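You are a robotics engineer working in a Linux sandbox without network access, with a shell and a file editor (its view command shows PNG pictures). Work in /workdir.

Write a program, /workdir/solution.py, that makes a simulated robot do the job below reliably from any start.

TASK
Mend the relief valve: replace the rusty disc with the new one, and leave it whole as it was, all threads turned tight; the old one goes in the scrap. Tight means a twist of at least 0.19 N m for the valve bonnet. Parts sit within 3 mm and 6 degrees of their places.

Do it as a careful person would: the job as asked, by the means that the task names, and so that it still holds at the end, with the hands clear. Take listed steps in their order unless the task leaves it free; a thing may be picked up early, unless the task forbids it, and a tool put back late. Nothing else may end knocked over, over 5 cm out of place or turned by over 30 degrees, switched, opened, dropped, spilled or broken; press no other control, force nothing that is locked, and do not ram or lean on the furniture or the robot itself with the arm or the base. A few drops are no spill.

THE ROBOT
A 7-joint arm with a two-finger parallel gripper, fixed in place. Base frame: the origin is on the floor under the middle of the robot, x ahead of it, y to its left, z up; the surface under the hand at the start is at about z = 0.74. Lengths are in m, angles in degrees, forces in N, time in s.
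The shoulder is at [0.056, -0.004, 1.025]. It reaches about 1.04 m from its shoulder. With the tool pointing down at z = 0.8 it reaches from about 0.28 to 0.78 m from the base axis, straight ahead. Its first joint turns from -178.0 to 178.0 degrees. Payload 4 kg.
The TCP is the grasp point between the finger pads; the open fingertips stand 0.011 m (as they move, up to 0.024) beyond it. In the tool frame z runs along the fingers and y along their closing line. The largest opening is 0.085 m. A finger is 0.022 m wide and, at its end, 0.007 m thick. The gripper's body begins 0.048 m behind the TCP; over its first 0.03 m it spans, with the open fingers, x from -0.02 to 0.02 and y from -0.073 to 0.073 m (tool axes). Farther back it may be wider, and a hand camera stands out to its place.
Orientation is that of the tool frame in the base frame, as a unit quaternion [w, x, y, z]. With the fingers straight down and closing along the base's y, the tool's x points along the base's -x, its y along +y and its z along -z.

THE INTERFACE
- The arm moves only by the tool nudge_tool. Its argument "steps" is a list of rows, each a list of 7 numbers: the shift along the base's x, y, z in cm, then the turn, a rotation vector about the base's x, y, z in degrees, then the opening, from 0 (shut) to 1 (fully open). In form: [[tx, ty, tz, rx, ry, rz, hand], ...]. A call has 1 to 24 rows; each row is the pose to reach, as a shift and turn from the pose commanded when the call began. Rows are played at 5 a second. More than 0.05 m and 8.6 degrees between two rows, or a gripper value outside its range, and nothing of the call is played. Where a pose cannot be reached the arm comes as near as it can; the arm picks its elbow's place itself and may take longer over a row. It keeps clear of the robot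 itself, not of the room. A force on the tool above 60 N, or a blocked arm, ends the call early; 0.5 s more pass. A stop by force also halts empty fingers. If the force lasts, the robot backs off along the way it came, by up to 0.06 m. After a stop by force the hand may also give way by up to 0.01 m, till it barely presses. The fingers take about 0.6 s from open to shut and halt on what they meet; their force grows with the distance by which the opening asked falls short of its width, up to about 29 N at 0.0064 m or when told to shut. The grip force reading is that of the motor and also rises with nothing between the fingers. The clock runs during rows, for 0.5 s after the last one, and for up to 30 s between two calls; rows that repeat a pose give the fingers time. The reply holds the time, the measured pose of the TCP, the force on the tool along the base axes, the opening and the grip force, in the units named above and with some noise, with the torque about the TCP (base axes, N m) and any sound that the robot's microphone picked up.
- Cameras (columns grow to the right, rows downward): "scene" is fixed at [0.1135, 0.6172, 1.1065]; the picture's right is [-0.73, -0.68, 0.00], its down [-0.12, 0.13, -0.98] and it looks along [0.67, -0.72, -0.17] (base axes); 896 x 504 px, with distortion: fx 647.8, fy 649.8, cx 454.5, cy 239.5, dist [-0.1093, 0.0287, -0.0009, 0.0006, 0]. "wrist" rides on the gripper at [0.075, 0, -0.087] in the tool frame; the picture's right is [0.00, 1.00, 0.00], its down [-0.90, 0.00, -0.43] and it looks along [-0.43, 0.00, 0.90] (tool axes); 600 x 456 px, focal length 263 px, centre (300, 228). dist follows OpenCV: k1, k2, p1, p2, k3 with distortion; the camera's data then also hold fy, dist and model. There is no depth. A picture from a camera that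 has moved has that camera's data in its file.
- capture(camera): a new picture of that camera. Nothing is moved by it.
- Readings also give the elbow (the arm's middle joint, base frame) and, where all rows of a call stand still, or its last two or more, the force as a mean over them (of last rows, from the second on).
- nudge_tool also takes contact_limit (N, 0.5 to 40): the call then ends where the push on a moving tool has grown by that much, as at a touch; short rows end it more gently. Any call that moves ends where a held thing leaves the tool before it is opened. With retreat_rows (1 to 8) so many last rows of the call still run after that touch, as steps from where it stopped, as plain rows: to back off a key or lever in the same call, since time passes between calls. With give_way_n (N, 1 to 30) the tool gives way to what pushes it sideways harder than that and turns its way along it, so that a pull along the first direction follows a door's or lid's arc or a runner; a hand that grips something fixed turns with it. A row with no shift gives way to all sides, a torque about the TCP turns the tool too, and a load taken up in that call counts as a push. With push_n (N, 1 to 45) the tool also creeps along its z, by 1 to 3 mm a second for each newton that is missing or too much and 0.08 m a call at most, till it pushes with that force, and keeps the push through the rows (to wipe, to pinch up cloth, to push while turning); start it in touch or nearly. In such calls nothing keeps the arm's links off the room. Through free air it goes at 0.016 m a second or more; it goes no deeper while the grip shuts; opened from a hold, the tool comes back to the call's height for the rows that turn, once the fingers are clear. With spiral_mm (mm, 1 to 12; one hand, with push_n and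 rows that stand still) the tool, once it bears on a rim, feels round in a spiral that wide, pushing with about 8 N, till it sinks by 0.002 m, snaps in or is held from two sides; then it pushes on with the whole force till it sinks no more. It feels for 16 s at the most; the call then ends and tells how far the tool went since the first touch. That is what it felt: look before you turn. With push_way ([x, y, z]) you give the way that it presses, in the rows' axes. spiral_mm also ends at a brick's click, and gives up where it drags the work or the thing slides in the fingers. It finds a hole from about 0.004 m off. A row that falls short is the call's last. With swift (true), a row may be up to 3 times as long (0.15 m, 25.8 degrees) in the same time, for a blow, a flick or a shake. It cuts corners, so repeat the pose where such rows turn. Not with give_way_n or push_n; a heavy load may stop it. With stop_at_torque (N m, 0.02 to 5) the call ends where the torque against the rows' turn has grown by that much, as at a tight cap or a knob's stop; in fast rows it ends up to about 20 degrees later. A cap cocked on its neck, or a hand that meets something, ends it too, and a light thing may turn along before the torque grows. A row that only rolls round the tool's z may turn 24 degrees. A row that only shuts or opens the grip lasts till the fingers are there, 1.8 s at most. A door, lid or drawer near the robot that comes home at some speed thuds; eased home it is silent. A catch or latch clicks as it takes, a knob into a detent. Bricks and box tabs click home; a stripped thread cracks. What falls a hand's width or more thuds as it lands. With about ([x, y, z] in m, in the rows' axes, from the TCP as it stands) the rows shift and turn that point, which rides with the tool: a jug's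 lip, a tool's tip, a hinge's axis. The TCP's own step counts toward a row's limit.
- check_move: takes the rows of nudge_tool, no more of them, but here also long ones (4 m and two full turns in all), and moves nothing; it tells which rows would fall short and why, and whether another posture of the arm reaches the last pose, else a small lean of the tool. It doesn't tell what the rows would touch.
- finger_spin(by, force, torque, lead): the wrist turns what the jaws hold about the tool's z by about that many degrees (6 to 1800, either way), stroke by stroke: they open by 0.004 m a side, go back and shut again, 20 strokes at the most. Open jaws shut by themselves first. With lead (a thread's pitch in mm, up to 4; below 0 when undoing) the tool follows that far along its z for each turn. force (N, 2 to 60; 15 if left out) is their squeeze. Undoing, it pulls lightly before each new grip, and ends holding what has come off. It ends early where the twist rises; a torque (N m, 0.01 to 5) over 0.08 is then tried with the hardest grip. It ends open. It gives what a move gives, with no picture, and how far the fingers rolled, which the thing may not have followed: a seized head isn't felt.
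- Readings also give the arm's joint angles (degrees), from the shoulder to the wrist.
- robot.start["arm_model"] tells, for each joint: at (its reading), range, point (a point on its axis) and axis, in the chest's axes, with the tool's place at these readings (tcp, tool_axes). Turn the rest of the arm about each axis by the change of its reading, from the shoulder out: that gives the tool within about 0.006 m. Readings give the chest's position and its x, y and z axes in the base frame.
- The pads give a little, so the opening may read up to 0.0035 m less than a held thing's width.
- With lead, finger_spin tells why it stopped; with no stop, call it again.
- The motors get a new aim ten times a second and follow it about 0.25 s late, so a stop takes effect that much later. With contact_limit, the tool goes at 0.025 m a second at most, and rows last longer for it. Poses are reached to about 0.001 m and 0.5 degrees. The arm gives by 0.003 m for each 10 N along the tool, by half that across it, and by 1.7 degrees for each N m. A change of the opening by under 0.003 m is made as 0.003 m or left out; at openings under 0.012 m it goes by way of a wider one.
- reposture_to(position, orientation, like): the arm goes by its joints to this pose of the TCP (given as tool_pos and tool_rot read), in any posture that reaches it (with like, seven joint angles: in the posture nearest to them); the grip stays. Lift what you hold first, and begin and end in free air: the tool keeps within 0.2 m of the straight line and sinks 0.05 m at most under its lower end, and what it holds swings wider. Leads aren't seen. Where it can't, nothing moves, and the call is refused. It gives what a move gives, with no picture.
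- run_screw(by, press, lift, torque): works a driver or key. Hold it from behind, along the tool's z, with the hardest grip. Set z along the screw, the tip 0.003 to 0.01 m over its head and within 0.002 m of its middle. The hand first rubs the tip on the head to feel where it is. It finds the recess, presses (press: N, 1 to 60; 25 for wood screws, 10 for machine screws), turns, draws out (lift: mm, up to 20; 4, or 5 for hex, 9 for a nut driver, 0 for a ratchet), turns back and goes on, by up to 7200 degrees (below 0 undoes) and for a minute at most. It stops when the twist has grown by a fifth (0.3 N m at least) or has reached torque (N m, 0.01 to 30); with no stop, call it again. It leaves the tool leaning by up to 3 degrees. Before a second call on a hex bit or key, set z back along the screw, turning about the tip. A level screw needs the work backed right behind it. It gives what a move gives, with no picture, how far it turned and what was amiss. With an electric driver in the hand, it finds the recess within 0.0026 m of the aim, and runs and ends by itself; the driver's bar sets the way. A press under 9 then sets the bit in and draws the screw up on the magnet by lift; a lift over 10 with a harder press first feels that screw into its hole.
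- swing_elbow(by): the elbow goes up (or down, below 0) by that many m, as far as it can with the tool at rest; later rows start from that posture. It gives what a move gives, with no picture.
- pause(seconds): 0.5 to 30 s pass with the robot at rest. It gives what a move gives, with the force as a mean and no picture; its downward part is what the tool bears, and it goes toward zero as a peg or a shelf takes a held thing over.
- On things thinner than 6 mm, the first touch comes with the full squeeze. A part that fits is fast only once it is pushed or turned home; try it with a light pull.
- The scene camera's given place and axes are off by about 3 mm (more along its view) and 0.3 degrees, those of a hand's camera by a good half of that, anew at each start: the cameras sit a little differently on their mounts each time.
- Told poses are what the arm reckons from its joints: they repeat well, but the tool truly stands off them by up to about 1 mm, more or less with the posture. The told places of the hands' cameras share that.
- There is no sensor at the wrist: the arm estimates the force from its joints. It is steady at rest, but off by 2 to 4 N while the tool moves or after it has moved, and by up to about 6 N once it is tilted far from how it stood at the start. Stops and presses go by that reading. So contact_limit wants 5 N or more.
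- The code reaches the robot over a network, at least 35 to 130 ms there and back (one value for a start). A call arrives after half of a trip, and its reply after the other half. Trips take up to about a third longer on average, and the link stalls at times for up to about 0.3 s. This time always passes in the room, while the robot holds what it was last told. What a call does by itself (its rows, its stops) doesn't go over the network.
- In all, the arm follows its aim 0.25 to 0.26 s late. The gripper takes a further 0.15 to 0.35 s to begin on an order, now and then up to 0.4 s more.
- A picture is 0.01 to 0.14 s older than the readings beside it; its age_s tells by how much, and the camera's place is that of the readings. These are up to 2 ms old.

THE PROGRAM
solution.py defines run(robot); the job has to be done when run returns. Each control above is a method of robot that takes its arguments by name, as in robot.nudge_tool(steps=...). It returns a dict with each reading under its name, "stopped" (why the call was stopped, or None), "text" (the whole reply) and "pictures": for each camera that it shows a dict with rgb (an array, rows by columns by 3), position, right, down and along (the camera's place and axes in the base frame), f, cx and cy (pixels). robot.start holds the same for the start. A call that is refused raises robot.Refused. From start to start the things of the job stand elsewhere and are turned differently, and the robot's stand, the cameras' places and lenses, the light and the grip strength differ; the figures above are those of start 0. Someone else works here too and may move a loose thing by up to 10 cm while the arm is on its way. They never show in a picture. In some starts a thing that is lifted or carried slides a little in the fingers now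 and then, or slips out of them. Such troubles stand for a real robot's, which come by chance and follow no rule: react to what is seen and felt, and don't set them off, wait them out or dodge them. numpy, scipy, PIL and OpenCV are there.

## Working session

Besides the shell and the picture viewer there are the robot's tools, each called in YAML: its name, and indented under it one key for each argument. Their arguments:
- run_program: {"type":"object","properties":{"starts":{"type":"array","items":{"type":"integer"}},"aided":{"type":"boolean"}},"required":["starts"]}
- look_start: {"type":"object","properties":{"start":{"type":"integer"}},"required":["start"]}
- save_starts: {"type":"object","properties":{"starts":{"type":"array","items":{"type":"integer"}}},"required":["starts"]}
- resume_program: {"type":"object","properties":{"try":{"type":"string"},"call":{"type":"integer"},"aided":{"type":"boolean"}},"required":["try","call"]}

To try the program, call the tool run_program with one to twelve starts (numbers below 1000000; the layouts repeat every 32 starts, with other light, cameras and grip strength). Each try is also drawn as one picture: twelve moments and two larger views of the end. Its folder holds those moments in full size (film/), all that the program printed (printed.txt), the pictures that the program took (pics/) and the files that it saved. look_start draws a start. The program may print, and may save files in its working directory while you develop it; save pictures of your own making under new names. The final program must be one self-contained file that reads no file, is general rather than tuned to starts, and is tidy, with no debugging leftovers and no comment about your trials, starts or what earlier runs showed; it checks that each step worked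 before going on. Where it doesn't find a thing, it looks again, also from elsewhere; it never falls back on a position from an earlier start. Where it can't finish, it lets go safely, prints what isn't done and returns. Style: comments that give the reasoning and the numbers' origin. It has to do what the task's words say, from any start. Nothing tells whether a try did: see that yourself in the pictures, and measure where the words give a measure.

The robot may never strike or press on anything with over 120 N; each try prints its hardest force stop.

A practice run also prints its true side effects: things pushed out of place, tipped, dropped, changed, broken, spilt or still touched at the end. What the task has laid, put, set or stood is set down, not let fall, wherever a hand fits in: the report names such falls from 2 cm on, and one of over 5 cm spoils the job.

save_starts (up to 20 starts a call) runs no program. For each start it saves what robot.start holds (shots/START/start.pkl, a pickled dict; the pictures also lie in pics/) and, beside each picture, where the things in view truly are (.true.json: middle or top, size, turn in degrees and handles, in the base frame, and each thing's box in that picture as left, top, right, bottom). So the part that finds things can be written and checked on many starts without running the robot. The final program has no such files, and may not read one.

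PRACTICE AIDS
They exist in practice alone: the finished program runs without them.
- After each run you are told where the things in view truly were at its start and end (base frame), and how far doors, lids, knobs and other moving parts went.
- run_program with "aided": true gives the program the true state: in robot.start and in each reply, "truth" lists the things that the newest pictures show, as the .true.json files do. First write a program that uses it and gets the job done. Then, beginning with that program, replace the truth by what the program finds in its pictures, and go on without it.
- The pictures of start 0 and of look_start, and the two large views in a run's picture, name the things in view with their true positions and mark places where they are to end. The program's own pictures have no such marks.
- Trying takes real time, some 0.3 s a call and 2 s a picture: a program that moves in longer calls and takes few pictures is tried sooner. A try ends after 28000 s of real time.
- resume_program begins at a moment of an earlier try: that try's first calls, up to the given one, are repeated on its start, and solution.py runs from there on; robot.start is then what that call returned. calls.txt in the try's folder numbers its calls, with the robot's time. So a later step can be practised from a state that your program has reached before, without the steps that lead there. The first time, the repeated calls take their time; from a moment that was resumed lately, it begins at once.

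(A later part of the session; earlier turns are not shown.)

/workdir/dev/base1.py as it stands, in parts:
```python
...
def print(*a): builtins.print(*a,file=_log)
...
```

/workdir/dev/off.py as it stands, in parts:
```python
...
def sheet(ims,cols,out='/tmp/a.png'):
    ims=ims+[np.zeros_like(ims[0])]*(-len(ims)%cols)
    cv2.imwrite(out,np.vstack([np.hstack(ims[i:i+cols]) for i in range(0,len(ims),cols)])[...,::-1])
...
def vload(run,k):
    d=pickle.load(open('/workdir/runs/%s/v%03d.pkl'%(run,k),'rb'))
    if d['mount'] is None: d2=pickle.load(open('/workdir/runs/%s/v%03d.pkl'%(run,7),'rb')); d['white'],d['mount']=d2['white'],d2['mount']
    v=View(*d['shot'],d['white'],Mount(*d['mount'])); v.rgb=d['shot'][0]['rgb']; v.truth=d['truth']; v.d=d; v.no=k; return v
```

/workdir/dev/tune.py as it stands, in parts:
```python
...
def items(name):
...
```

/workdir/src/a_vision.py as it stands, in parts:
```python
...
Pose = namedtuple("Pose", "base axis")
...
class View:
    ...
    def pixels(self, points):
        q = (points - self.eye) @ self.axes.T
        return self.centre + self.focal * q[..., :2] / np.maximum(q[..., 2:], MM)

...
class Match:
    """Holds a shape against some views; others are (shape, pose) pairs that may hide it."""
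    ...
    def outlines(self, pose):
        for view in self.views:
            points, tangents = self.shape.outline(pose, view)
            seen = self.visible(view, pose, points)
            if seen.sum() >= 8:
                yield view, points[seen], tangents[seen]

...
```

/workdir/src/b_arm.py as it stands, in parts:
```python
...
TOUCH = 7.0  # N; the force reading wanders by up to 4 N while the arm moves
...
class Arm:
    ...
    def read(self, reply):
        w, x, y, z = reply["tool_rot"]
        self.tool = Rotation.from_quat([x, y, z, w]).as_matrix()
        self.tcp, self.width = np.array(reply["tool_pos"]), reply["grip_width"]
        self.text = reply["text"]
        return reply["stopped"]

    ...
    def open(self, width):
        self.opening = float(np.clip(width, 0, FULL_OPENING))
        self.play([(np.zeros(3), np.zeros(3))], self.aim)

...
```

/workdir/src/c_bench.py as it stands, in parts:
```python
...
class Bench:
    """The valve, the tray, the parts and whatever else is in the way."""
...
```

run_program:
  starts: [1,5,7,9,12,19,3,8]
  aided: true

```text
start 1: the program ran to its end; ended at 757 s after 509 calls; force stops 0; side effects: none; picture: runs/012_start1/film.png
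truly, at the start (base frame, m): new disc middle [0.6, 0.112, 0.792], turned -165.0 degrees; valve bonnet middle [0.72, 0.05, 0.858], turned 90.0 degrees; scrap top [0.71, 0.36, 0.744], turned 90.0 degrees; relief valve leaflet middle [0.392, -0.044, 0.873], turned 91.0 degrees
truly, at the end (base frame, m): valve bonnet middle [0.72, 0.05, 0.858], turned 110.0 degrees; rusty disc middle [0.708, 0.359, 0.796], turned 117.0 degrees; scrap top [0.71, 0.36, 0.744], turned 90.0 degrees; relief valve leaflet middle [0.392, -0.044, 0.873], turned 91.0 degrees; scrap tray middle [0.71, 0.36, 0.755], turned 90.0 degrees
The valve has its new disc and is tight; the rusty disc is in the scrap.
t=757 views=79 []

start 5: the program ran to its end; ended at 259 s after 179 calls; force stops 0; side effects: none; picture: runs/012_start5/film.png
truly, at the start (base frame, m): new disc middle [0.555, 0.1, 0.792], turned 174.0 degrees; valve bonnet middle [0.68, 0.1, 0.858], turned -90.0 degrees; scrap top [0.69, -0.21, 0.744], turned -90.0 degrees; scrap tray middle [0.69, -0.21, 0.755], turned -90.0 degrees
truly, at the end (base frame, m): new disc middle [0.474, 0.155, 0.75], turned -93.0 degrees; spindle guide middle [0.68, 0.1, 0.813], turned -90.0 degrees; spring plate middle [0.68, 0.1, 0.835], turned -90.0 degrees; valve spring middle [0.68, 0.1, 0.856], turned -90.0 degrees; spring plate middle [0.612, -0.036, 0.756], turned 41.0 degrees; valve bonnet middle [0.681, 0.24, 0.8], turned 32.0 degrees; rusty disc middle [0.68, 0.1, 0.835], turned -90.0 degrees; scrap top [0.69, -0.21, 0.744], turned -90.0 degrees; scrap tray middle [0.69, -0.21, 0.755], turned -90.0 degrees; relief valve leaflet middle [0.936, 0.19, 0.873], turned -73.0 degrees
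Stopped: row 1 steps farther than a row can; nothing moved. Not done: take off the upper spring plate; take off the spring; take off the lower spring plate; take off the spindle guide; put the rusty disc in the scrap; fit the new disc; fit the spindle guide; fit the lower spring plate; fit the spring; fit the upper spring plate; fit the bonnet; tighten the bonnet.
The hand could not be taken clear: the pose is out of reach.
t=259 views=28 ['191 stopped in row 5: the held thing left the tool; ', '259 the pose is out of reach']

start 7: the program ran to its end; ended at 732 s after 492 calls; force stops 0; side effects: none; picture: runs/012_start7/film.png
truly, at the start (base frame, m): new disc middle [0.609, 0.027, 0.792], turned 169.0 degrees; valve bonnet middle [0.68, 0.1, 0.858], turned -90.0 degrees; scrap top [0.69, -0.21, 0.744], turned -90.0 degrees
truly, at the end (base frame, m): valve bonnet middle [0.68, 0.1, 0.858], turned -79.0 degrees; rusty disc middle [0.69, -0.209, 0.796], turned -117.0 degrees; scrap top [0.69, -0.21, 0.744], turned -90.0 degrees; relief valve leaflet middle [0.903, 0.173, 0.873], turned -69.0 degrees; scrap tray middle [0.69, -0.21, 0.755], turned -90.0 degrees
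The valve has its new disc and is tight; the rusty disc is in the scrap.
t=732 views=79 []

start 9: the program ran to its end; ended at 935 s after 654 calls; force stops 0; side effects: none; picture: runs/012_start9/film.png
truly, at the start (base frame, m): new disc middle [0.817, 0.036, 0.792], turned 40.0 degrees; valve bonnet middle [0.73, 0.1, 0.858], turned -90.0 degrees; scrap top [0.74, -0.21, 0.744], turned -90.0 degrees
truly, at the end (base frame, m): valve bonnet middle [0.73, 0.1, 0.858], turned -64.0 degrees; rusty disc middle [0.74, -0.21, 0.796], turned -115.0 degrees; scrap top [0.74, -0.21, 0.744], turned -90.0 degrees; relief valve leaflet middle [1.04, 0.21, 0.873], turned -91.0 degrees; scrap tray middle [0.74, -0.21, 0.755], turned -90.0 degrees
The valve has its new disc and is tight; the rusty disc is in the scrap.
t=935 views=108 ['150 stopped in row 1: the held thing left the tool; ', '229 stopped in row 5: the held thing left the tool; ', '270 stopped in row 9: the held thing left the tool; ', '303 the fingers met something on their way down']

start 12: the program ran to its end; ended at 459 s after 342 calls; force stops 0; side effects: none; picture: runs/012_start12/film.png
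truly, at the start (base frame, m): new disc middle [0.618, 0.008, 0.792], turned 86.0 degrees; valve bonnet middle [0.68, 0.15, 0.858], turned -90.0 degrees; scrap tray middle [0.69, -0.16, 0.755], turned -90.0 degrees
truly, at the end (base frame, m): new disc middle [0.819, -0.047, 0.75], turned 67.0 degrees; spindle guide middle [0.62, 0.35, 0.753], turned -71.0 degrees; spring plate middle [0.51, 0.27, 0.747], turned -72.0 degrees; valve spring middle [0.599, 0.27, 0.759], turned -77.0 degrees; spring plate middle [0.68, 0.291, 0.747], turned -78.0 degrees; valve bonnet middle [0.54, 0.141, 0.8], turned -84.0 degrees; rusty disc middle [0.69, -0.16, 0.796], turned -123.0 degrees; scrap top [0.69, -0.16, 0.744], turned -90.0 degrees; relief valve leaflet middle [0.967, 0.194, 0.873], turned -91.0 degrees; scrap tray middle [0.69, -0.16, 0.755], turned -90.0 degrees
CRASH ear.pose, FREE).pose, FREE) if near.pose else NOTHING
           ~~~~~~~~~^^^^^^^^^^^^^^^^^^^^^^^^^^^^^^^^^^^^^^^
  File "solution.py", line 1655, in _fit2
    r = _fit(self, pose, play, *a)
  File "solution.py", line 425, in fit
    first, error = Pose(pose.base + half * pose.axis, pose.axis), np.zeros(6)
                        ^^^^^^^^^
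AttributeError: 'NoneType' object has no attribute 'base'

t=459 views=65 ['371 the new disc has slid in the fingers', '408 the part met nothing where it should bear', '422 the part met nothing where it should bear', '434 the part met nothing where it should bear', '446 the part met nothing where it should bear', '448 stopped in row 4: the held thing left the tool; ']

start 19: the program ran to its end; ended at 831 s after 579 calls; force stops 0; side effects: none; picture: runs/012_start19/film.png
truly, at the start (base frame, m): new disc middle [0.816, 0.154, 0.792], turned -149.0 degrees; valve bonnet middle [0.68, 0.25, 0.858], turned -90.0 degrees; scrap top [0.69, -0.06, 0.744], turned -90.0 degrees
truly, at the end (base frame, m): valve bonnet middle [0.68, 0.25, 0.858], turned -72.0 degrees; rusty disc middle [0.691, -0.06, 0.796], turned -118.0 degrees; scrap top [0.69, -0.06, 0.744], turned -90.0 degrees; relief valve leaflet middle [1.007, 0.143, 0.873], turned -83.0 degrees; scrap tray middle [0.69, -0.06, 0.755], turned -90.0 degrees
The valve has its new disc and is tight; the rusty disc is in the scrap.
t=831 views=93 ['461 stopped in row 3: the held thing left the tool; ', '502 stopped in row 3: the held thing left the tool; ']

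start 3: the program ran to its end; ended at 743 s after 516 calls; force stops 0; side effects: none; picture: runs/012_start3/film.png
truly, at the start (base frame, m): new disc middle [0.555, -0.034, 0.792], turned -3.0 degrees; valve bonnet middle [0.68, 0.05, 0.858], turned -90.0 degrees; scrap top [0.69, -0.26, 0.744], turned -90.0 degrees
truly, at the end (base frame, m): valve bonnet middle [0.68, 0.05, 0.858], turned -84.0 degrees; rusty disc middle [0.69, -0.261, 0.796], turned -117.0 degrees; scrap top [0.69, -0.26, 0.744], turned -90.0 degrees; relief valve leaflet middle [0.945, 0.06, 0.873], turned -105.0 degrees; scrap tray middle [0.69, -0.26, 0.755], turned -90.0 degrees
The valve has its new disc and is tight; the rusty disc is in the scrap.
t=743 views=79 []

start 8: the program ran to its end; ended at 703 s after 478 calls; force stops 0; side effects: none; picture: runs/012_start8/film.png
truly, at the start (base frame, m): new disc middle [0.64, 0.124, 0.792], turned 75.0 degrees; valve bonnet middle [0.68, 0.25, 0.858], turned -90.0 degrees; scrap top [0.69, -0.06, 0.744], turned -90.0 degrees; scrap tray middle [0.69, -0.06, 0.755], turned -90.0 degrees
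truly, at the end (base frame, m): valve bonnet middle [0.68, 0.25, 0.858], turned -71.0 degrees; rusty disc middle [0.691, -0.059, 0.796], turned -118.0 degrees; scrap top [0.69, -0.06, 0.744], turned -90.0 degrees; relief valve leaflet middle [0.958, 0.339, 0.873], turned -97.0 degrees; scrap tray middle [0.69, -0.06, 0.755], turned -90.0 degrees
The valve has its new disc and is tight; the rusty disc is in the scrap.
t=703 views=79 []
```

```bash
cd /workdir; cat > dev/lg.sh <<'E'
#!/bin/bash
# lg.sh run from to : compact log between two clock times
awk -v a=$2 -v b=$3 '$1+0>=a && $1+0<=b' /workdir/runs/$1/log.txt | grep -v "nudge 2  " | grep -vE "truth (scrap|relief)" | sed -E 's/ J \[[^]]*\]//; s/ Mz [-0-9.]+//; s/ cpu [0-9.]+//; s/ +/ /g; s/the force on the tool changed.*/TOUCH/; s/(left the tool);.*/\1/' | cut -c1-${4:-170}
E
chmod +x dev/lg.sh; dev/lg.sh 012_start5 178 260
```

```text
 178.8 . nudge 3 G [0.6793, 0.0991, 0.8942] F [-0.5, 1.2, -0.2] w 0.0536
 184.1 . nudge 1 [0.679, 0.0991, 0.8943] F [-1.3, 1.8, -0.5] w 0.0316
 185.3 truth spring plate [0.68, 0.099, 0.877] 180
 185.3 view 17 [0.679 0.0991 0.8943] w 0.0316
 185.3 fit [v17] S(P([0.6795 0.0992 0.87 ] lean 0.0 az -16) e0.56 c1.00 n136 m4.1) moved [ 0.3 -0.1 0. ]
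 187.0 . nudge 4 [0.6802, 0.0992, 0.9051] F [-2.1, 1.5, -1.2] w 0.0316
 187.0 > set_aside
 187.0 > lift_clear
 188.1 > check_hold
 189.2 truth spring plate [0.681, 0.099, 0.904] 180
 189.2 view 18 [0.6796 0.0992 0.9209] w 0.0316
 189.2 fit [v18] S(P([0.6801 0.0992 0.8966] lean 0.0 az -11) e0.49 c1.00 n140 m3.5) moved [ 0.1 -0.1 0. ]
 189.2 < check_hold = True
 189.2 < plan_set_aside = H([ 0.6195 -0.03 0.7643] -3 0.1)
 189.2 > travel H([ 0.6195 -0.03 0.8043] -3 0.1)
 191.0 . nudge 10 [0.6525, 0.0406, 0.9001] F [-2.3, 2.4, -0.7] w 0.0227 heard: thud, thud stopped in row 5: the held thing left the tool
 191.0 !! Upset travel stopped in row 5: the held thing left the tool
 191.0 > recover upper spring plate
 192.4 . nudge 1 [0.6525, 0.0408, 0.9] F [-2.8, 2.1, -0.1] w 0.0436
 195.1 > search upper spring plate
 195.1 > look_at [0.653 0.0407 0.74 ] 0.2700 0.0700
 195.1 > travel H([ 0.5881 -0.0339 1.0008] 4 15.0)
 196.5 . nudge 4 [0.5876, -0.034, 1.0009] F [-1.6, 2.3, -3.3] w 0.0436
 197.7 truth new disc [0.474, 0.155, 0.75] 97
 197.7 truth spring plate [0.559, 0.087, 0.747] 0
 197.7 view 19 [ 0.5881 -0.0342 1.0008] w 0.0436
 197.7 > travel H([0.5785 0.1057 1.0008] 4 15.0)
 199.5 . nudge 5 [0.5785, 0.1059, 1.0012] F [-1.0, 1.5, -0.1] w 0.0436
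 200.6 truth spring plate [0.68, 0.1, 0.835] 0
 200.6 truth spring plate [0.559, 0.087, 0.747] 0
 200.6 view 20 [0.5786 0.1058 1.001 ] w 0.0436
 200.6 < look_at = [v19, v20]
 200.6 > look_at [0.5589 0.086 0.7445] 0.1100 0.0500
 200.6 > travel H([0.5674 0.0367 0.8556] 10 0.0)
 203.2 . nudge 3 [0.5681, 0.0376, 0.9104] F [-2.3, 2.5, -1.5] w 0.0436
 205.4 view 21 [0.5673 0.0363 0.8555] w 0.0436
 205.4 > travel H([0.5504 0.1353 0.8746] 10 0.0)
 208.0 . nudge 4 [0.5507, 0.1358, 0.9001] F [-3.2, 1.6, -0.1] w 0.0436
 208.9 . nudge 1 [0.5506, 0.1358, 0.8752] F [-0.9, -0.5, -0.4] w 0.0436
 210.0 truth spring plate [0.68, 0.1, 0.835] 0
 210.0 truth spring plate [0.559, 0.087, 0.747] 0
 210.0 view 22 [0.5504 0.1357 0.8751] w 0.0436
 210.0 < look_at = [v21, v22]
 210.0 fit [v21, v22] S(P([0.5595 0.0863 0.754 ] lean 180.0 az 40) e0.56 c1.00 n237 m5.6) moved [ 0.4 -0. -0. ]
 210.0 < identify upper spring plate [v21, v22] P([0.5583 0.0859 0.7354] lean 4.0 az 10) = P([0.5595 0.0863 0.754 ] lean 180.0 az 40)
 210.0 > pick upper spring plate G(yaw 100 tilt 51 pinch [-8.5 0. 20.8] spare 22)
 210.0 > approach upper spring plate G(yaw 100 tilt 51 pinch [-8.5 0. 20.8] spare 22)
 212.9 . nudge 1 [0.5504, 0.1357, 0.875] F [0.0, -0.4, -0.7] w 0.0536
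 212.9 > travel H([0.5614 0.0757 0.7995] 100 51.0)
 213.8 . nudge 1 [0.5502, 0.1352, 0.8981] F [-1.4, 1.2, -2.1] w 0.0536
 218.0 . nudge 18 [0.5615, 0.0755, 0.8939] F [-2.5, 1.8, -1.2] w 0.0536
 219.5 . nudge 4 [0.5614, 0.076, 0.799] F [-1.6, 0.6, 2.5] w 0.0536
 220.6 view 23 [0.5615 0.0756 0.7995] w 0.0536
 220.6 fit [v23] S(P([0.5593 0.0863 0.754 ] lean 180.0 az 82) e0.66 c1.00 n186 m6.2) moved [-0.2 -0. -0. ]
 221.7 . nudge 1 [0.5615, 0.0757, 0.7994] F [-1.9, 0.9, 2.5] w 0.0536
 223.8 . nudge 7 G [0.5612, 0.0756, 0.7676] F [-1.4, 0.4, 0.7] w 0.0536
 224.9 view 24 [0.5612 0.0755 0.768 ] w 0.0536
 224.9 fit [v24] S(P([0.5592 0.0863 0.754 ] lean 180.0 az -174) e0.64 c1.00 n220 m6.6) moved [-0.1 -0. -0. ]
 226.4 . nudge 3 G [0.5613, 0.0755, 0.7639] F [-2.7, 0.5, 1.6] w 0.0536
 228.3 . nudge 1 [0.5615, 0.0755, 0.7639] F [-2.5, 0.3, 1.6] w 0.0316
 229.4 truth spring plate [0.56, 0.087, 0.747] 0
 229.4 view 25 [0.5615 0.0755 0.7639] w 0.0316
 229.4 fit [v25] S(P([0.5597 0.0863 0.754 ] lean 180.0 az -13) e0.58 c1.00 n215 m5.6) moved [-0.1 0.1 -0. ]
 231.1 . nudge 4 [0.561, 0.076, 0.7739] F [-2.0, 0.9, -2.4] w 0.0316
 231.1 > set_aside
 231.1 > lift_clear
 233.6 . nudge 9 [0.5607, 0.0756, 0.8765] F [-3.1, 0.7, 0.1] w 0.0316
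 233.6 > check_hold
 234.7 truth spring plate [0.68, 0.1, 0.835] 0
 234.7 truth spring plate [0.559, 0.087, 0.86] 0
 234.7 view 26 [0.5608 0.0756 0.8764] w 0.0316
 234.7 fit [v26] S(P([0.559 0.0863 0.8665] lean 180.0 az -43) e0.55 c1.00 n231 m5.4) moved [ 0.1 -0.1 -0. ]
 234.7 < check_hold = True
 234.7 < plan_set_aside = H([ 0.5974 -0.0256 0.7668] 131 -39.0)
 234.7 > travel H([ 0.5974 -0.0256 0.8068] 131 -39.0)
 239.9 . nudge 16 [0.5976, -0.0255, 0.8464] F [-0.4, 1.7, -1.9] w 0.0316
 241.2 . nudge 3 [0.5976, -0.0257, 0.807] F [-0.8, 2.5, -0.1] w 0.0316
 241.2 > check_hold
 242.3 truth spring plate [0.608, -0.039, 0.795] 90
 242.3 view 27 [ 0.5973 -0.0257 0.8067] w 0.0316
 242.3 fit [v27] S(P([ 0.6043 -0.0337 0.7957] lean 89.8 az -50) e0.45 c0.92 n229 m3.4) moved [ 0.4 -0.6 0. ]
 242.3 < check_hold = True
 242.3 > set_down H([ 0.5974 -0.0256 0.7668] 131 -39.0) 0.7400
 244.6 . nudge 7 G [0.5978, -0.0254, 0.7719] F [1.0, 1.2, -2.3] w 0.0316
 246.7 . nudge 9 G [0.5982, -0.0257, 0.7661] F [0.6, 2.2, 0.3] w 0.0312 stopped in row 7: TOUCH
 248.4 . nudge 5 G [0.5978, -0.026, 0.7657] F [0.0, 2.6, 1.4] w 0.0308 stopped in row 5: TOUCH
 249.7 . nudge 1 [0.5978, -0.026, 0.7657] F [0.0, 2.9, 1.4] w 0.0543
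 249.7 < let_go = upper spring plate
 250.8 truth spring plate [0.612, -0.036, 0.756] 90
 250.8 view 28 [ 0.5978 -0.026 0.7657] w 0.0543
 250.8 fit [v28] S(P([ 0.6089 -0.0318 0.7558] lean 89.8 az -50) e0.48 c1.00 n237 m4.3) moved [-0.3 0.5 0. ]
 250.8 > pick upper spring plate G(yaw -50 tilt -30 pinch [-5. 0. 17.8] spare 22)
 250.8 > approach upper spring plate G(yaw -50 tilt -30 pinch [-5. 0. 17.8] spare 22)
 251.9 . nudge 1 [0.5978, -0.026, 0.7657] F [0.1, 2.9, 1.4] w 0.0543
 251.9 > travel H([ 0.6232 -0.049 0.8097] -50 -30.0)
 253.5 . nudge 5 [0.5969, -0.0261, 0.8961] F [0.4, 1.5, -0.5] w 0.0543
 258.0 . nudge 22 [0.6134, -0.04, 0.8972] F [-2.1, 1.0, -1.0] w 0.0543 out of reach, approached as far as the arm can: row 19 (row 19: joint 6 at its end (1 is at the sho
 258.0 > withdraw
 259.1 !! Upset withdraw the pose is out of reach
```

View /workdir/runs/012_start5/film.png

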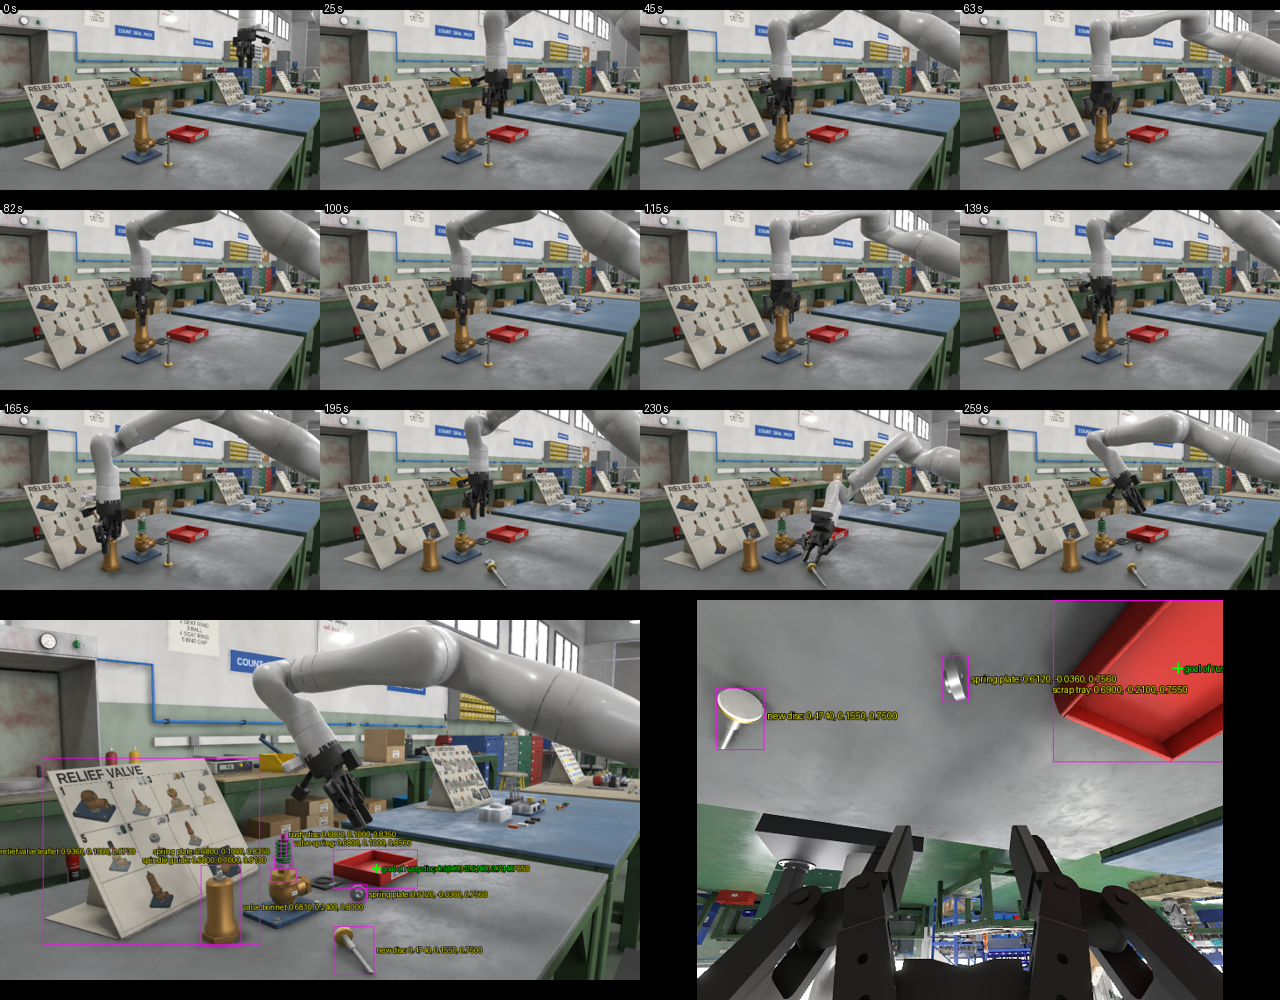

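```bash
cd /workdir; dev/lg.sh 012_start12 355 460 150 | grep -v "^ [0-9.]* view" | head -90
```

```text
 356.6 . nudge 14 G [0.6172, 0.0086, 0.8137] F [-1.4, -0.2, -0.9] w 0.0288
 357.8 fit [v48] S(P([0.6176 0.0083 0.74 ] lean 0.1 az 85) e0.66 c0.94 n150 m5.3) moved [-0.1 0.1 0. ]
 359.1 . nudge 2 G [0.6176, 0.0081, 0.8114] F [-3.0, -0.3, -0.1] w 0.0288
 360.5 . nudge 1 [0.6176, 0.0082, 0.8114] F [-3.0, -0.4, -0.1] w 0.0068
 361.6 fit [v49] S(P([0.6177 0.0078 0.74 ] lean 0.1 az 86) e0.72 c0.78 n83 m3.7) moved [0. 0.1 0. ]
 363.3 . nudge 4 [0.6178, 0.0082, 0.8213] F [-1.8, 0.9, -1.8] w 0.0068
 363.3 > insert
 363.3 > travel H([0.6598 0.1044 0.8889] 14 -0.1)
 364.6 . nudge 3 [0.618, 0.0079, 0.8558] F [-0.5, -0.7, -1.2] w 0.0068
 366.6 . nudge 7 [0.6591, 0.1044, 0.9034] F [-1.6, -0.3, 0.4] w 0.0068
 367.5 . nudge 1 [0.6602, 0.1045, 0.8894] F [0.2, 0.9, 0.5] w 0.0068
 370.3 . nudge 10 G [0.6792, 0.1508, 0.8877] F [-1.9, -0.2, -1.3] w 0.0068
 370.3 > check_hold
 371.4 truth new disc [0.661, 0.145, 0.833] 28
 371.4 fit [v50] S(P([0.6795 0.1497 0.8165] lean 0.2 az 175) e0.08 c0.84 n101 m-1.0) moved [-0.3 -0.2 0. ]
 371.4 < check_hold = False
 371.4 !! Upset insert the new disc has slid in the fingers
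 371.4 > recover new disc
 371.4 > set_aside
 371.4 > lift_clear
 373.7 . nudge 1 [0.6792, 0.1503, 0.8885] F [-2.2, -1.5, -1.0] w 0.0068
 373.7 > check_hold
 374.9 fit [v51] S(P([0.6794 0.1496 0.8169] lean 0.2 az 174) e0.09 c0.84 n102 m-0.9) moved [-0.2 -0.3 -0. ]
 374.9 < check_hold = False
 377.2 . nudge 1 [0.6792, 0.1503, 0.8884] F [-2.1, -1.3, -1.0] w 0.0068
 377.2 > check_hold
 378.4 fit [v52] S(P([0.6795 0.1497 0.817 ] lean 0.2 az 174) e0.08 c0.84 n102 m-1.0) moved [-0.1 -0.3 -0. ]
 378.4 < check_hold = False
 380.9 . nudge 1 [0.6792, 0.1503, 0.8884] F [-2.1, -1.5, -0.9] w 0.0068
 380.9 > check_hold
 382.1 fit [v53] S(P([0.6795 0.1497 0.817 ] lean 0.2 az 174) e0.08 c0.84 n102 m-1.0) moved [-0.1 -0.3 -0. ]
 382.1 < check_hold = False
 382.1 < plan_set_aside = H([0.5499 0.0103 0.8114] 1 -0.1)
 382.1 > travel H([0.5499 0.0103 0.8514] 1 -0.1)
 384.6 . nudge 1 [0.678, 0.1499, 0.8974] F [-3.7, -0.9, -9.0] w 0.0068
 387.9 . nudge 13 [0.5494, 0.0108, 0.8561] F [-0.8, 0.3, 0.0] w 0.0068
 388.7 . nudge 1 [0.5499, 0.0108, 0.8505] F [-2.1, -0.7, -1.0] w 0.0068
 388.7 > check_hold
 389.8 truth new disc [0.532, 0.01, 0.794] 25
 389.8 fit [v54] S(P([0.5496 0.0103 0.7793] lean 0.1 az -85) e0.12 c0.31 n99 m-0.2) moved [-0.2 -0.2 0. ]
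 389.8 < check_hold = False
 389.8 > lift_clear
 392.4 . nudge 3 [0.5492, 0.0104, 0.8794] F [0.2, -0.1, -1.4] w 0.0068
 392.4 > check_hold
 393.5 truth new disc [0.532, 0.01, 0.823] 25
 393.5 fit [v55] S(P([0.5098 0.0095 0.7745] lean 21.7 az 1) e0.63 c0.94 n44 m2.7) moved [-0. 0. -0.]
 393.5 < check_hold = True
 393.5 < plan_set_aside = H([0.7881 0.06 0.8519] 5 21.5)
 393.5 > travel H([0.7881 0.06 0.8919] 5 21.5)
 399.1 . nudge 17 [0.7875, 0.0604, 0.8964] F [-1.6, 0.1, -1.4] w 0.0068
 399.9 . nudge 1 [0.7877, 0.0603, 0.8908] F [-1.5, 1.1, -1.3] w 0.0068
 399.9 > check_hold
 401.1 truth new disc [0.793, 0.061, 0.832] 4
 401.1 fit [v56] S(P([0.79 0.0605 0.7794] lean 0.2 az -133) e0.52 c0.96 n44 m2.1) moved [-0.1 0.1 -0. ]
 401.1 < check_hold = True
 401.1 > set_down H([0.7881 0.06 0.8519] 5 21.5) 0.7400
 403.3 . nudge 7 G [0.7882, 0.0601, 0.8569] F [-1.3, -0.5, -1.6] w 0.0068
 405.9 . nudge 9 G [0.7883, 0.06, 0.8515] F [-0.5, -0.1, -0.4] w 0.0068 stopped in row 9: TOUCH
 407.6 . nudge 5 G [0.789, 0.0602, 0.8515] F [-1.3, -1.4, 5.2] w 0.0068
 407.6 !! Upset set_down the part met nothing where it should bear
 407.6 > recover new disc
 407.6 > set_aside
 407.6 > lift_clear
 409.2 . nudge 4 [0.7873, 0.0598, 0.8816] F [-0.7, 0.7, -1.4] w 0.0068
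 409.2 > check_hold
 410.4 truth new disc [0.792, 0.061, 0.823] 4
 410.4 fit [v57] S(P([0.7885 0.06 0.7699] lean 0.2 az -132) e0.48 c0.99 n42 m1.8) moved [-1.2 -0.3 0. ]
 410.4 < check_hold = False
 412.4 . nudge 1 [0.7876, 0.0604, 0.8859] F [-0.5, 0.8, -2.0] w 0.0068
 412.4 > check_hold
 413.6 truth new disc [0.792, 0.061, 0.827] 4
 413.6 fit [v58] S(P([0.7879 0.0605 0.7703] lean 3.1 az 1) e0.54 c0.90 n41 m2.0) moved [ 0.1 -0. 0. ]
 413.6 < check_hold = True
 413.6 < plan_set_aside = H([0.7836 0.0597 0.8552] 5 24.8)
 413.6 > travel H([0.7836 0.0597 0.8952] 5 24.8)
 415.6 . nudge 1 [0.783, 0.0598, 0.8996] F [-2.9, 1.5, -1.8] w 0.0068
 416.5 . nudge 1 [0.7826, 0.0594, 0.8948] F [-1.5, -1.4, -0.3] w 0.0068
 416.5 > check_hold
 417.6 truth new disc [0.791, 0.061, 0.836] 1
 417.6 fit [v59] S(P([0.7899 0.0603 0.7799] lean 0.1 az -73) e0.55 c0.91 n41 m2.1) moved [ 0.1 -0. 0. ]
 417.6 < check_hold = True
 417.6 > set_down H([0.7836 0.0597 0.8552] 5 24.8) 0.7400
 419.9 . nudge 7 G [0.7833, 0.06, 0.8592] F [-0.1, 1.3, -1.9] w 0.0068
 422.4 . nudge 9 G [0.7833, 0.0598, 0.8506] F [-2.0, 1.0, 0.2] w 0.0068
 422.4 !! Upset set_down the part met nothing where it should bear
 422.4 > recover new disc
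 422.4 > set_aside
 422.4 > lift_clear
 423.8 . nudge 4 [0.7834, 0.0598, 0.8853] F [-0.4, 1.5, -1.5] w 0.0068
 423.8 > check_hold
```

```bash
cd /workdir; for r in 9 19; do echo == $r; grep -E "> (pick|bring|search)|!!|identify|left the tool|plan_set|heard" runs/012_start$r/log.txt | sed -E 's/ J \[[^]]*\]//; s/ Mz [-0-9.]+//; s/ cpu [0-9.]+//; s/ +/ /g; s/(left the tool);.*/\1/' | grep -v Upset.*left | cut -c1-150 | awk -v r=$r '(r==9 && $1>135 && $1<420) || (r==19 && $1>435 && $1<560)'; done
```

```text
== 9
 146.4 < plan_set_aside = H([0.7293 0.2398 0.8195] 20 5.0)
 150.0 . nudge 2 [0.7293, 0.2395, 0.8795] F [-0.7, 1.3, 0.5] w 0.0345 stopped in row 1: the held thing left the tool
 153.8 > search bonnet
 167.8 < identify bonnet [v15, v16] P([0.7304 0.2293 0.7415] lean 0.3 az 84) = P([0.73 0.2295 0.74 ] lean 0.0 az -125)
 167.8 > bring upper spring plate table
 167.8 > pick upper spring plate G(yaw 8 tilt 0 pinch [ 0. 0. 15.7] spare 22)
 194.3 < plan_set_aside = H([0.5901 0.1201 0.7651] 13 0.1)
 207.8 > bring spring table
 207.8 > pick spring G(yaw 8 tilt 0 pinch [0. 0. 9.7] spare 22)
 229.2 . nudge 5 [0.7293, 0.0996, 0.9259] F [0.0, 0.8, -0.6] w 0.0196 stopped in row 5: the held thing left the tool
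 233.2 > search spring
 244.8 < identify spring [v28, v29] P([0.7302 0.0997 0.8378] lean 0.8 az 19) = P([0.7301 0.0996 0.837 ] lean 0.0 az 91)
 244.8 > pick spring G(yaw 8 tilt 0 pinch [0. 0. 9.7] spare 22)
 267.4 < plan_set_aside = H([ 0.6311 -0.0003 0.7699] 0 -0.1)
 270.1 . nudge 10 [0.6436, 0.012, 0.8345] F [-0.6, 1.8, 0.2] w 0.0196 heard: thud stopped in row 9: the held thing left the tool
 273.7 > search spring
 292.3 < identify spring [v36, v37] P([ 0.6862 -0.1129 0.7552] lean 95.9 az -164) = P([ 0.6507 -0.1222 0.7541] lean 90.0 az 15)
 292.3 > pick spring G(yaw 15 tilt -9 pinch [ 0. 0. 12.4] spare 12)
 303.3 !! Upset approach the fingers met something on their way down
 307.0 > search spring
 323.9 < identify spring [v41, v42] P([ 0.6728 -0.0652 0.7545] lean 95.9 az -165) = P([ 0.6366 -0.0753 0.7541] lean 90.0 az 15)
 323.9 > pick spring G(yaw 15 tilt 36 pinch [-1.5 0. 14.7] spare 22)
 351.6 < plan_set_aside = H([0.6239 0.0061 0.7669] -45 45.3)
 365.9 > pick spring G(yaw -45 tilt -30 pinch [ 1.5 0. 14.2] spare 22)
 390.3 < plan_set_aside = H([0.6175 0.0001 0.7644] 0 60.1)
 407.0 > bring lower spring plate table
 407.0 > pick lower spring plate G(yaw 8 tilt 0 pinch [ 0. 0. 19.6] spare 22)
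== 19
 439.0 > bring lower spring plate valve
 439.0 > pick lower spring plate G(yaw 39 tilt 0 pinch [ 0. 0. 19.6] spare 22)
 461.4 . nudge 3 [0.5101, 0.3616, 0.8096] F [-0.4, 1.4, -0.1] w 0.0209 stopped in row 3: the held thing left the tool
 465.0 > search lower spring plate
 482.5 < identify lower spring plate [v62, v63] P([0.5106 0.3592 0.7399] lean 3.1 az -29) = P([0.511 0.3587 0.74 ] lean 0.0 az -60)
 482.5 > pick lower spring plate G(yaw 38 tilt 0 pinch [ 0. 0. 19.6] spare 22)
 502.0 . nudge 10 [0.5458, 0.3363, 0.8151] F [-0.6, 1.1, 0.5] w 0.0205 stopped in row 3: the held thing left the tool
 505.6 > search lower spring plate
 521.7 < identify lower spring plate [v69, v70] P([0.519 0.3454 0.7414] lean 4.8 az 98) = P([0.5192 0.3459 0.74 ] lean 0.0 az -103)
 521.7 > pick lower spring plate G(yaw 37 tilt 0 pinch [ 0. 0. 19.6] spare 22)
```

```bash
cd /workdir; cat > dev/vs.py <<'E'
# vs.py run k1 k2 ... : sheet of logged views, with the believed hold drawn in
exec(open('/workdir/dev/off.py').read())
run=sys.argv[1]; ims=[]; B={p.name:p for p in Bench().parts}
for k in map(int,sys.argv[2:]):
    v=vload(run,k); im=v.rgb.copy(); h=v.d['hold']
    if h:
        po=Pose(v.tcp+v.tool@h[1][0],v.tool@h[1][1])
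        for _,P,_ in Match(B[h[0]].shape,[v]).outlines(po):
            for u in v.pixels(P): im[int(round(u[1])),int(round(u[0]))]=(255,0,0)
    cv2.putText(im,str(k),(5,20),0,0.7,(0,255,255),2); ims.append(im)
sheet(ims,min(3,len(ims)))
E
python3 dev/vs.py 012_start12 49 50 54 55 56 59; dev/lg.sh 012_start12 430 460 150 | grep -v "^ [0-9.]* view" | tail -32
```

```text
 436.6 truth new disc [0.791, 0.06, 0.826] 1
 436.6 fit [v62] S(P([0.7894 0.06 0.7695] lean 0.1 az -74) e0.55 c0.90 n41 m2.0) moved [ 0.1 -0. 0. ]
 436.6 < check_hold = True
 436.6 < plan_set_aside = H([0.7836 0.0597 0.8552] 5 24.8)
 436.6 > travel H([0.7836 0.0597 0.8952] 5 24.8)
 438.7 . nudge 1 [0.7832, 0.0595, 0.8995] F [-0.6, 0.6, -1.6] w 0.0068
 439.6 . nudge 1 [0.7834, 0.0595, 0.8945] F [-0.5, 1.0, -0.9] w 0.0068
 439.6 > check_hold
 440.7 truth new disc [0.791, 0.06, 0.836] 1
 440.7 fit [v63] S(P([0.79 0.0599 0.7799] lean 0.1 az -74) e0.54 c0.90 n42 m2.0) moved [ 0.1 -0. 0. ]
 440.7 < check_hold = True
 440.7 > set_down H([0.7836 0.0597 0.8552] 5 24.8) 0.7400
 443.0 . nudge 7 G [0.7828, 0.0599, 0.8591] F [-2.3, -0.7, -1.0] w 0.0068
 445.5 . nudge 9 G [0.7839, 0.0599, 0.8504] F [-2.1, -0.1, 2.0] w 0.0068
 445.5 !! Upset set_down the part met nothing where it should bear
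 445.5 > recover new disc
 445.5 > set_aside
 445.5 > lift_clear
 447.6 . nudge 4 [0.783, 0.0595, 0.8857] F [-1.5, 0.3, 0.0] w 0.0 stopped in row 4: the held thing left the tool
 447.6 !! Upset lift_clear stopped in row 4: the held thing left the tool
 447.6 > recover new disc
 449.0 . nudge 1 [0.783, 0.0595, 0.8859] F [-1.0, 0.6, 0.8] w 0.0188
 451.7 > search new disc
 451.7 > look_at [0.7895 0.0599 0.74 ] 0.2700 0.0700
 451.7 > travel H([ 0.7256 -0.0156 1.0008] 5 15.0)
 452.7 . nudge 1 [0.7832, 0.0594, 0.8997] F [-1.3, 0.4, -0.8] w 0.0188
 454.3 . nudge 4 [0.7252, -0.0161, 1.0005] F [-0.7, 0.9, -0.1] w 0.0188
 455.4 truth new disc [0.819, -0.047, 0.75] 97
 455.4 > travel H([0.7141 0.1239 1.0008] 5 15.0)
 458.0 . nudge 5 [0.7144, 0.1229, 1.0018] F [-1.5, -0.6, -1.1] w 0.0188
 459.2 < look_at = [v64, v65]
 459.2 Traceback (most recent call last):
```

View /tmp/a.png

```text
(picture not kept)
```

```bash
cd /workdir; python3 - <<'E'
import numpy as np,glob
np.set_printoptions(precision=2,suppress=True,linewidth=200)
for f in sorted(glob.glob('runs/012_*/err.txt')):
    d=np.loadtxt(f); n,ok,G,mv,e=d[:,1],d[:,2],d[:,3],d[:,4:7],d[:,7:10]
    out=[f.split('/')[1][4:]]
    L=np.linalg.norm(mv,axis=1)
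    for name,m in (('desc',(G==1)&(ok==1)&(mv[:,2]<-15)&(abs(mv[:,:2]).max(1)<1)),('centre',(n==2)&(G==0)&(L<3)&(L>0)),('travel',(G==0)&(L>40))):
        out.append('%s n%d mean %s sd %s'%(name,m.sum(),e[m].mean(0),e[m].std(0)))
    print(*out)
d=np.loadtxt('runs/012_start3/err.txt'); m=(d[:,3]==1)&(d[:,6]<-15); print(d[m][:,7:9].T)
E
```

```text
start1 desc n31 mean [ 0.04  0.67 -0.25] sd [0.34 0.4  1.  ] centre n96 mean [ 0.09  0.95 -0.18] sd [0.4  0.6  0.31] travel n52 mean [-0.03  0.6  -0.18] sd [0.35 0.47 0.51]
start12 desc n18 mean [-0.41  0.11 -0.39] sd [0.3  0.27 0.37] centre n29 mean [-0.32 -0.23  0.  ] sd [0.34 0.4  0.38] travel n34 mean [-0.34 -0.12  0.12] sd [0.33 0.34 0.48]
start19 desc n33 mean [-0.09  0.42 -0.05] sd [0.32 0.44 0.93] centre n96 mean [-0.24  0.15 -0.09] sd [0.36 0.49 0.26] travel n69 mean [-0.22  0.29  0.08] sd [0.29 0.51 0.51]
start3 desc n32 mean [-0.16 -0.66  0.32] sd [0.29 0.45 0.97] centre n103 mean [-0.14 -0.68  0.21] sd [0.33 0.59 0.36] travel n52 mean [-0.22 -0.53  0.16] sd [0.37 0.48 0.44]
start5 desc n6 mean [ 0.12 -0.07  0.02] sd [0.2  0.24 0.11] centre n23 mean [ 0.    0.1  -0.03] sd [0.36 0.33 0.3 ] travel n21 mean [0.02 0.12 0.09] sd [0.37 0.37 0.43]
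start7 desc n32 mean [0.   0.64 0.09] sd [0.41 0.47 1.09] centre n79 mean [ 0.06  0.6  -0.01] sd [0.39 0.52 0.26] travel n51 mean [-0.07  0.46  0.09] sd [0.43 0.59 0.41]
start8 desc n32 mean [-0.1   0.22  0.03] sd [0.27 0.23 1.05] centre n65 mean [-0.04  0.15 -0.1 ] sd [0.39 0.37 0.29] travel n51 mean [ 0.07 -0.04 -0.01] sd [0.44 0.4  0.4 ]
start9 desc n34 mean [-0.5  -0.28 -0.36] sd [0.39 0.31 0.89] centre n107 mean [-0.44 -0.34 -0.14] sd [0.45 0.46 0.49] travel n75 mean [-0.42 -0.21 -0.11] sd [0.41 0.56 0.52]
[[ 0.2 -0.3 -0.2  0.  -0.4  0.1 -0.  -0.4 -0.2  0.2 -0.2 -0.3  0.1 -0.4 -0.1 -0.3  0.2 -0.1  0.6 -0.7 -0.3  0.  -0.7 -0.1  0.  -0.4  0.  -0.3 -0.  -0.  -0.9 -0.1]
 [ 0.6 -0.3 -0.5 -0.4 -0.5 -0.3 -0.1 -0.5 -0.2 -0.2 -0.6 -0.9 -0.1 -1.1 -0.8 -0.5 -0.8 -1.1 -0.1 -0.6 -1.  -0.9 -1.1 -0.6 -0.8 -0.4 -1.3 -0.8 -1.2 -1.5 -1.3 -1.1]]
```

```bash
cd /workdir; grep -h "out of reach" runs/012_start5/log.txt | head -2 | cut -c1-400; cat > solution.py <<'E'
import numpy as np
def run(robot):
    for steps in ([[0,0,-5,0,0,0,1]], [[20,20,0,0,0,90,1],[30,30,-20,0,0,170,1]], [[20,20,0,0,0,-90,1],[20,20,0,0,0,-170,1],[20,20,0,0,0,-250,1]],[[20,20,0,0,0,0,1],[70,20,0,0,0,0,1],[20,20,0,0,0,0,1]]):
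        r=robot.check_move(steps=steps); print({k:v for k,v in r.items() if k!='text' and k!='pictures'}, r['text'][:600])
    r=robot.swing_elbow(by=0.3); print(r['text'][-500:])
E
```

```text
 258.0          . nudge 22  [0.6134, -0.04, 0.8972] F [-2.1, 1.0, -1.0] Mz 0.07 w 0.0543 J [4, 69, 9, 24, 6, 117, 26] out of reach, approached as far as the arm can: row 19 (row 19: joint 6 at its end (1 is at the shoulder); short by 0.001 m and 3.0 degrees)
 259.1    . nudge 2  [0.613, -0.0399, 0.9074] F [-3.4, -0.2, -0.7] Mz 0.05 w 0.0543 J [4, 68, 11, 25, 4, 117, 26] out of reach, approached as far as the arm can: row 1 (row 1: joint 6 at its end (1 is at the shoulder); short by 0.016 m and 1.0 degrees)
```

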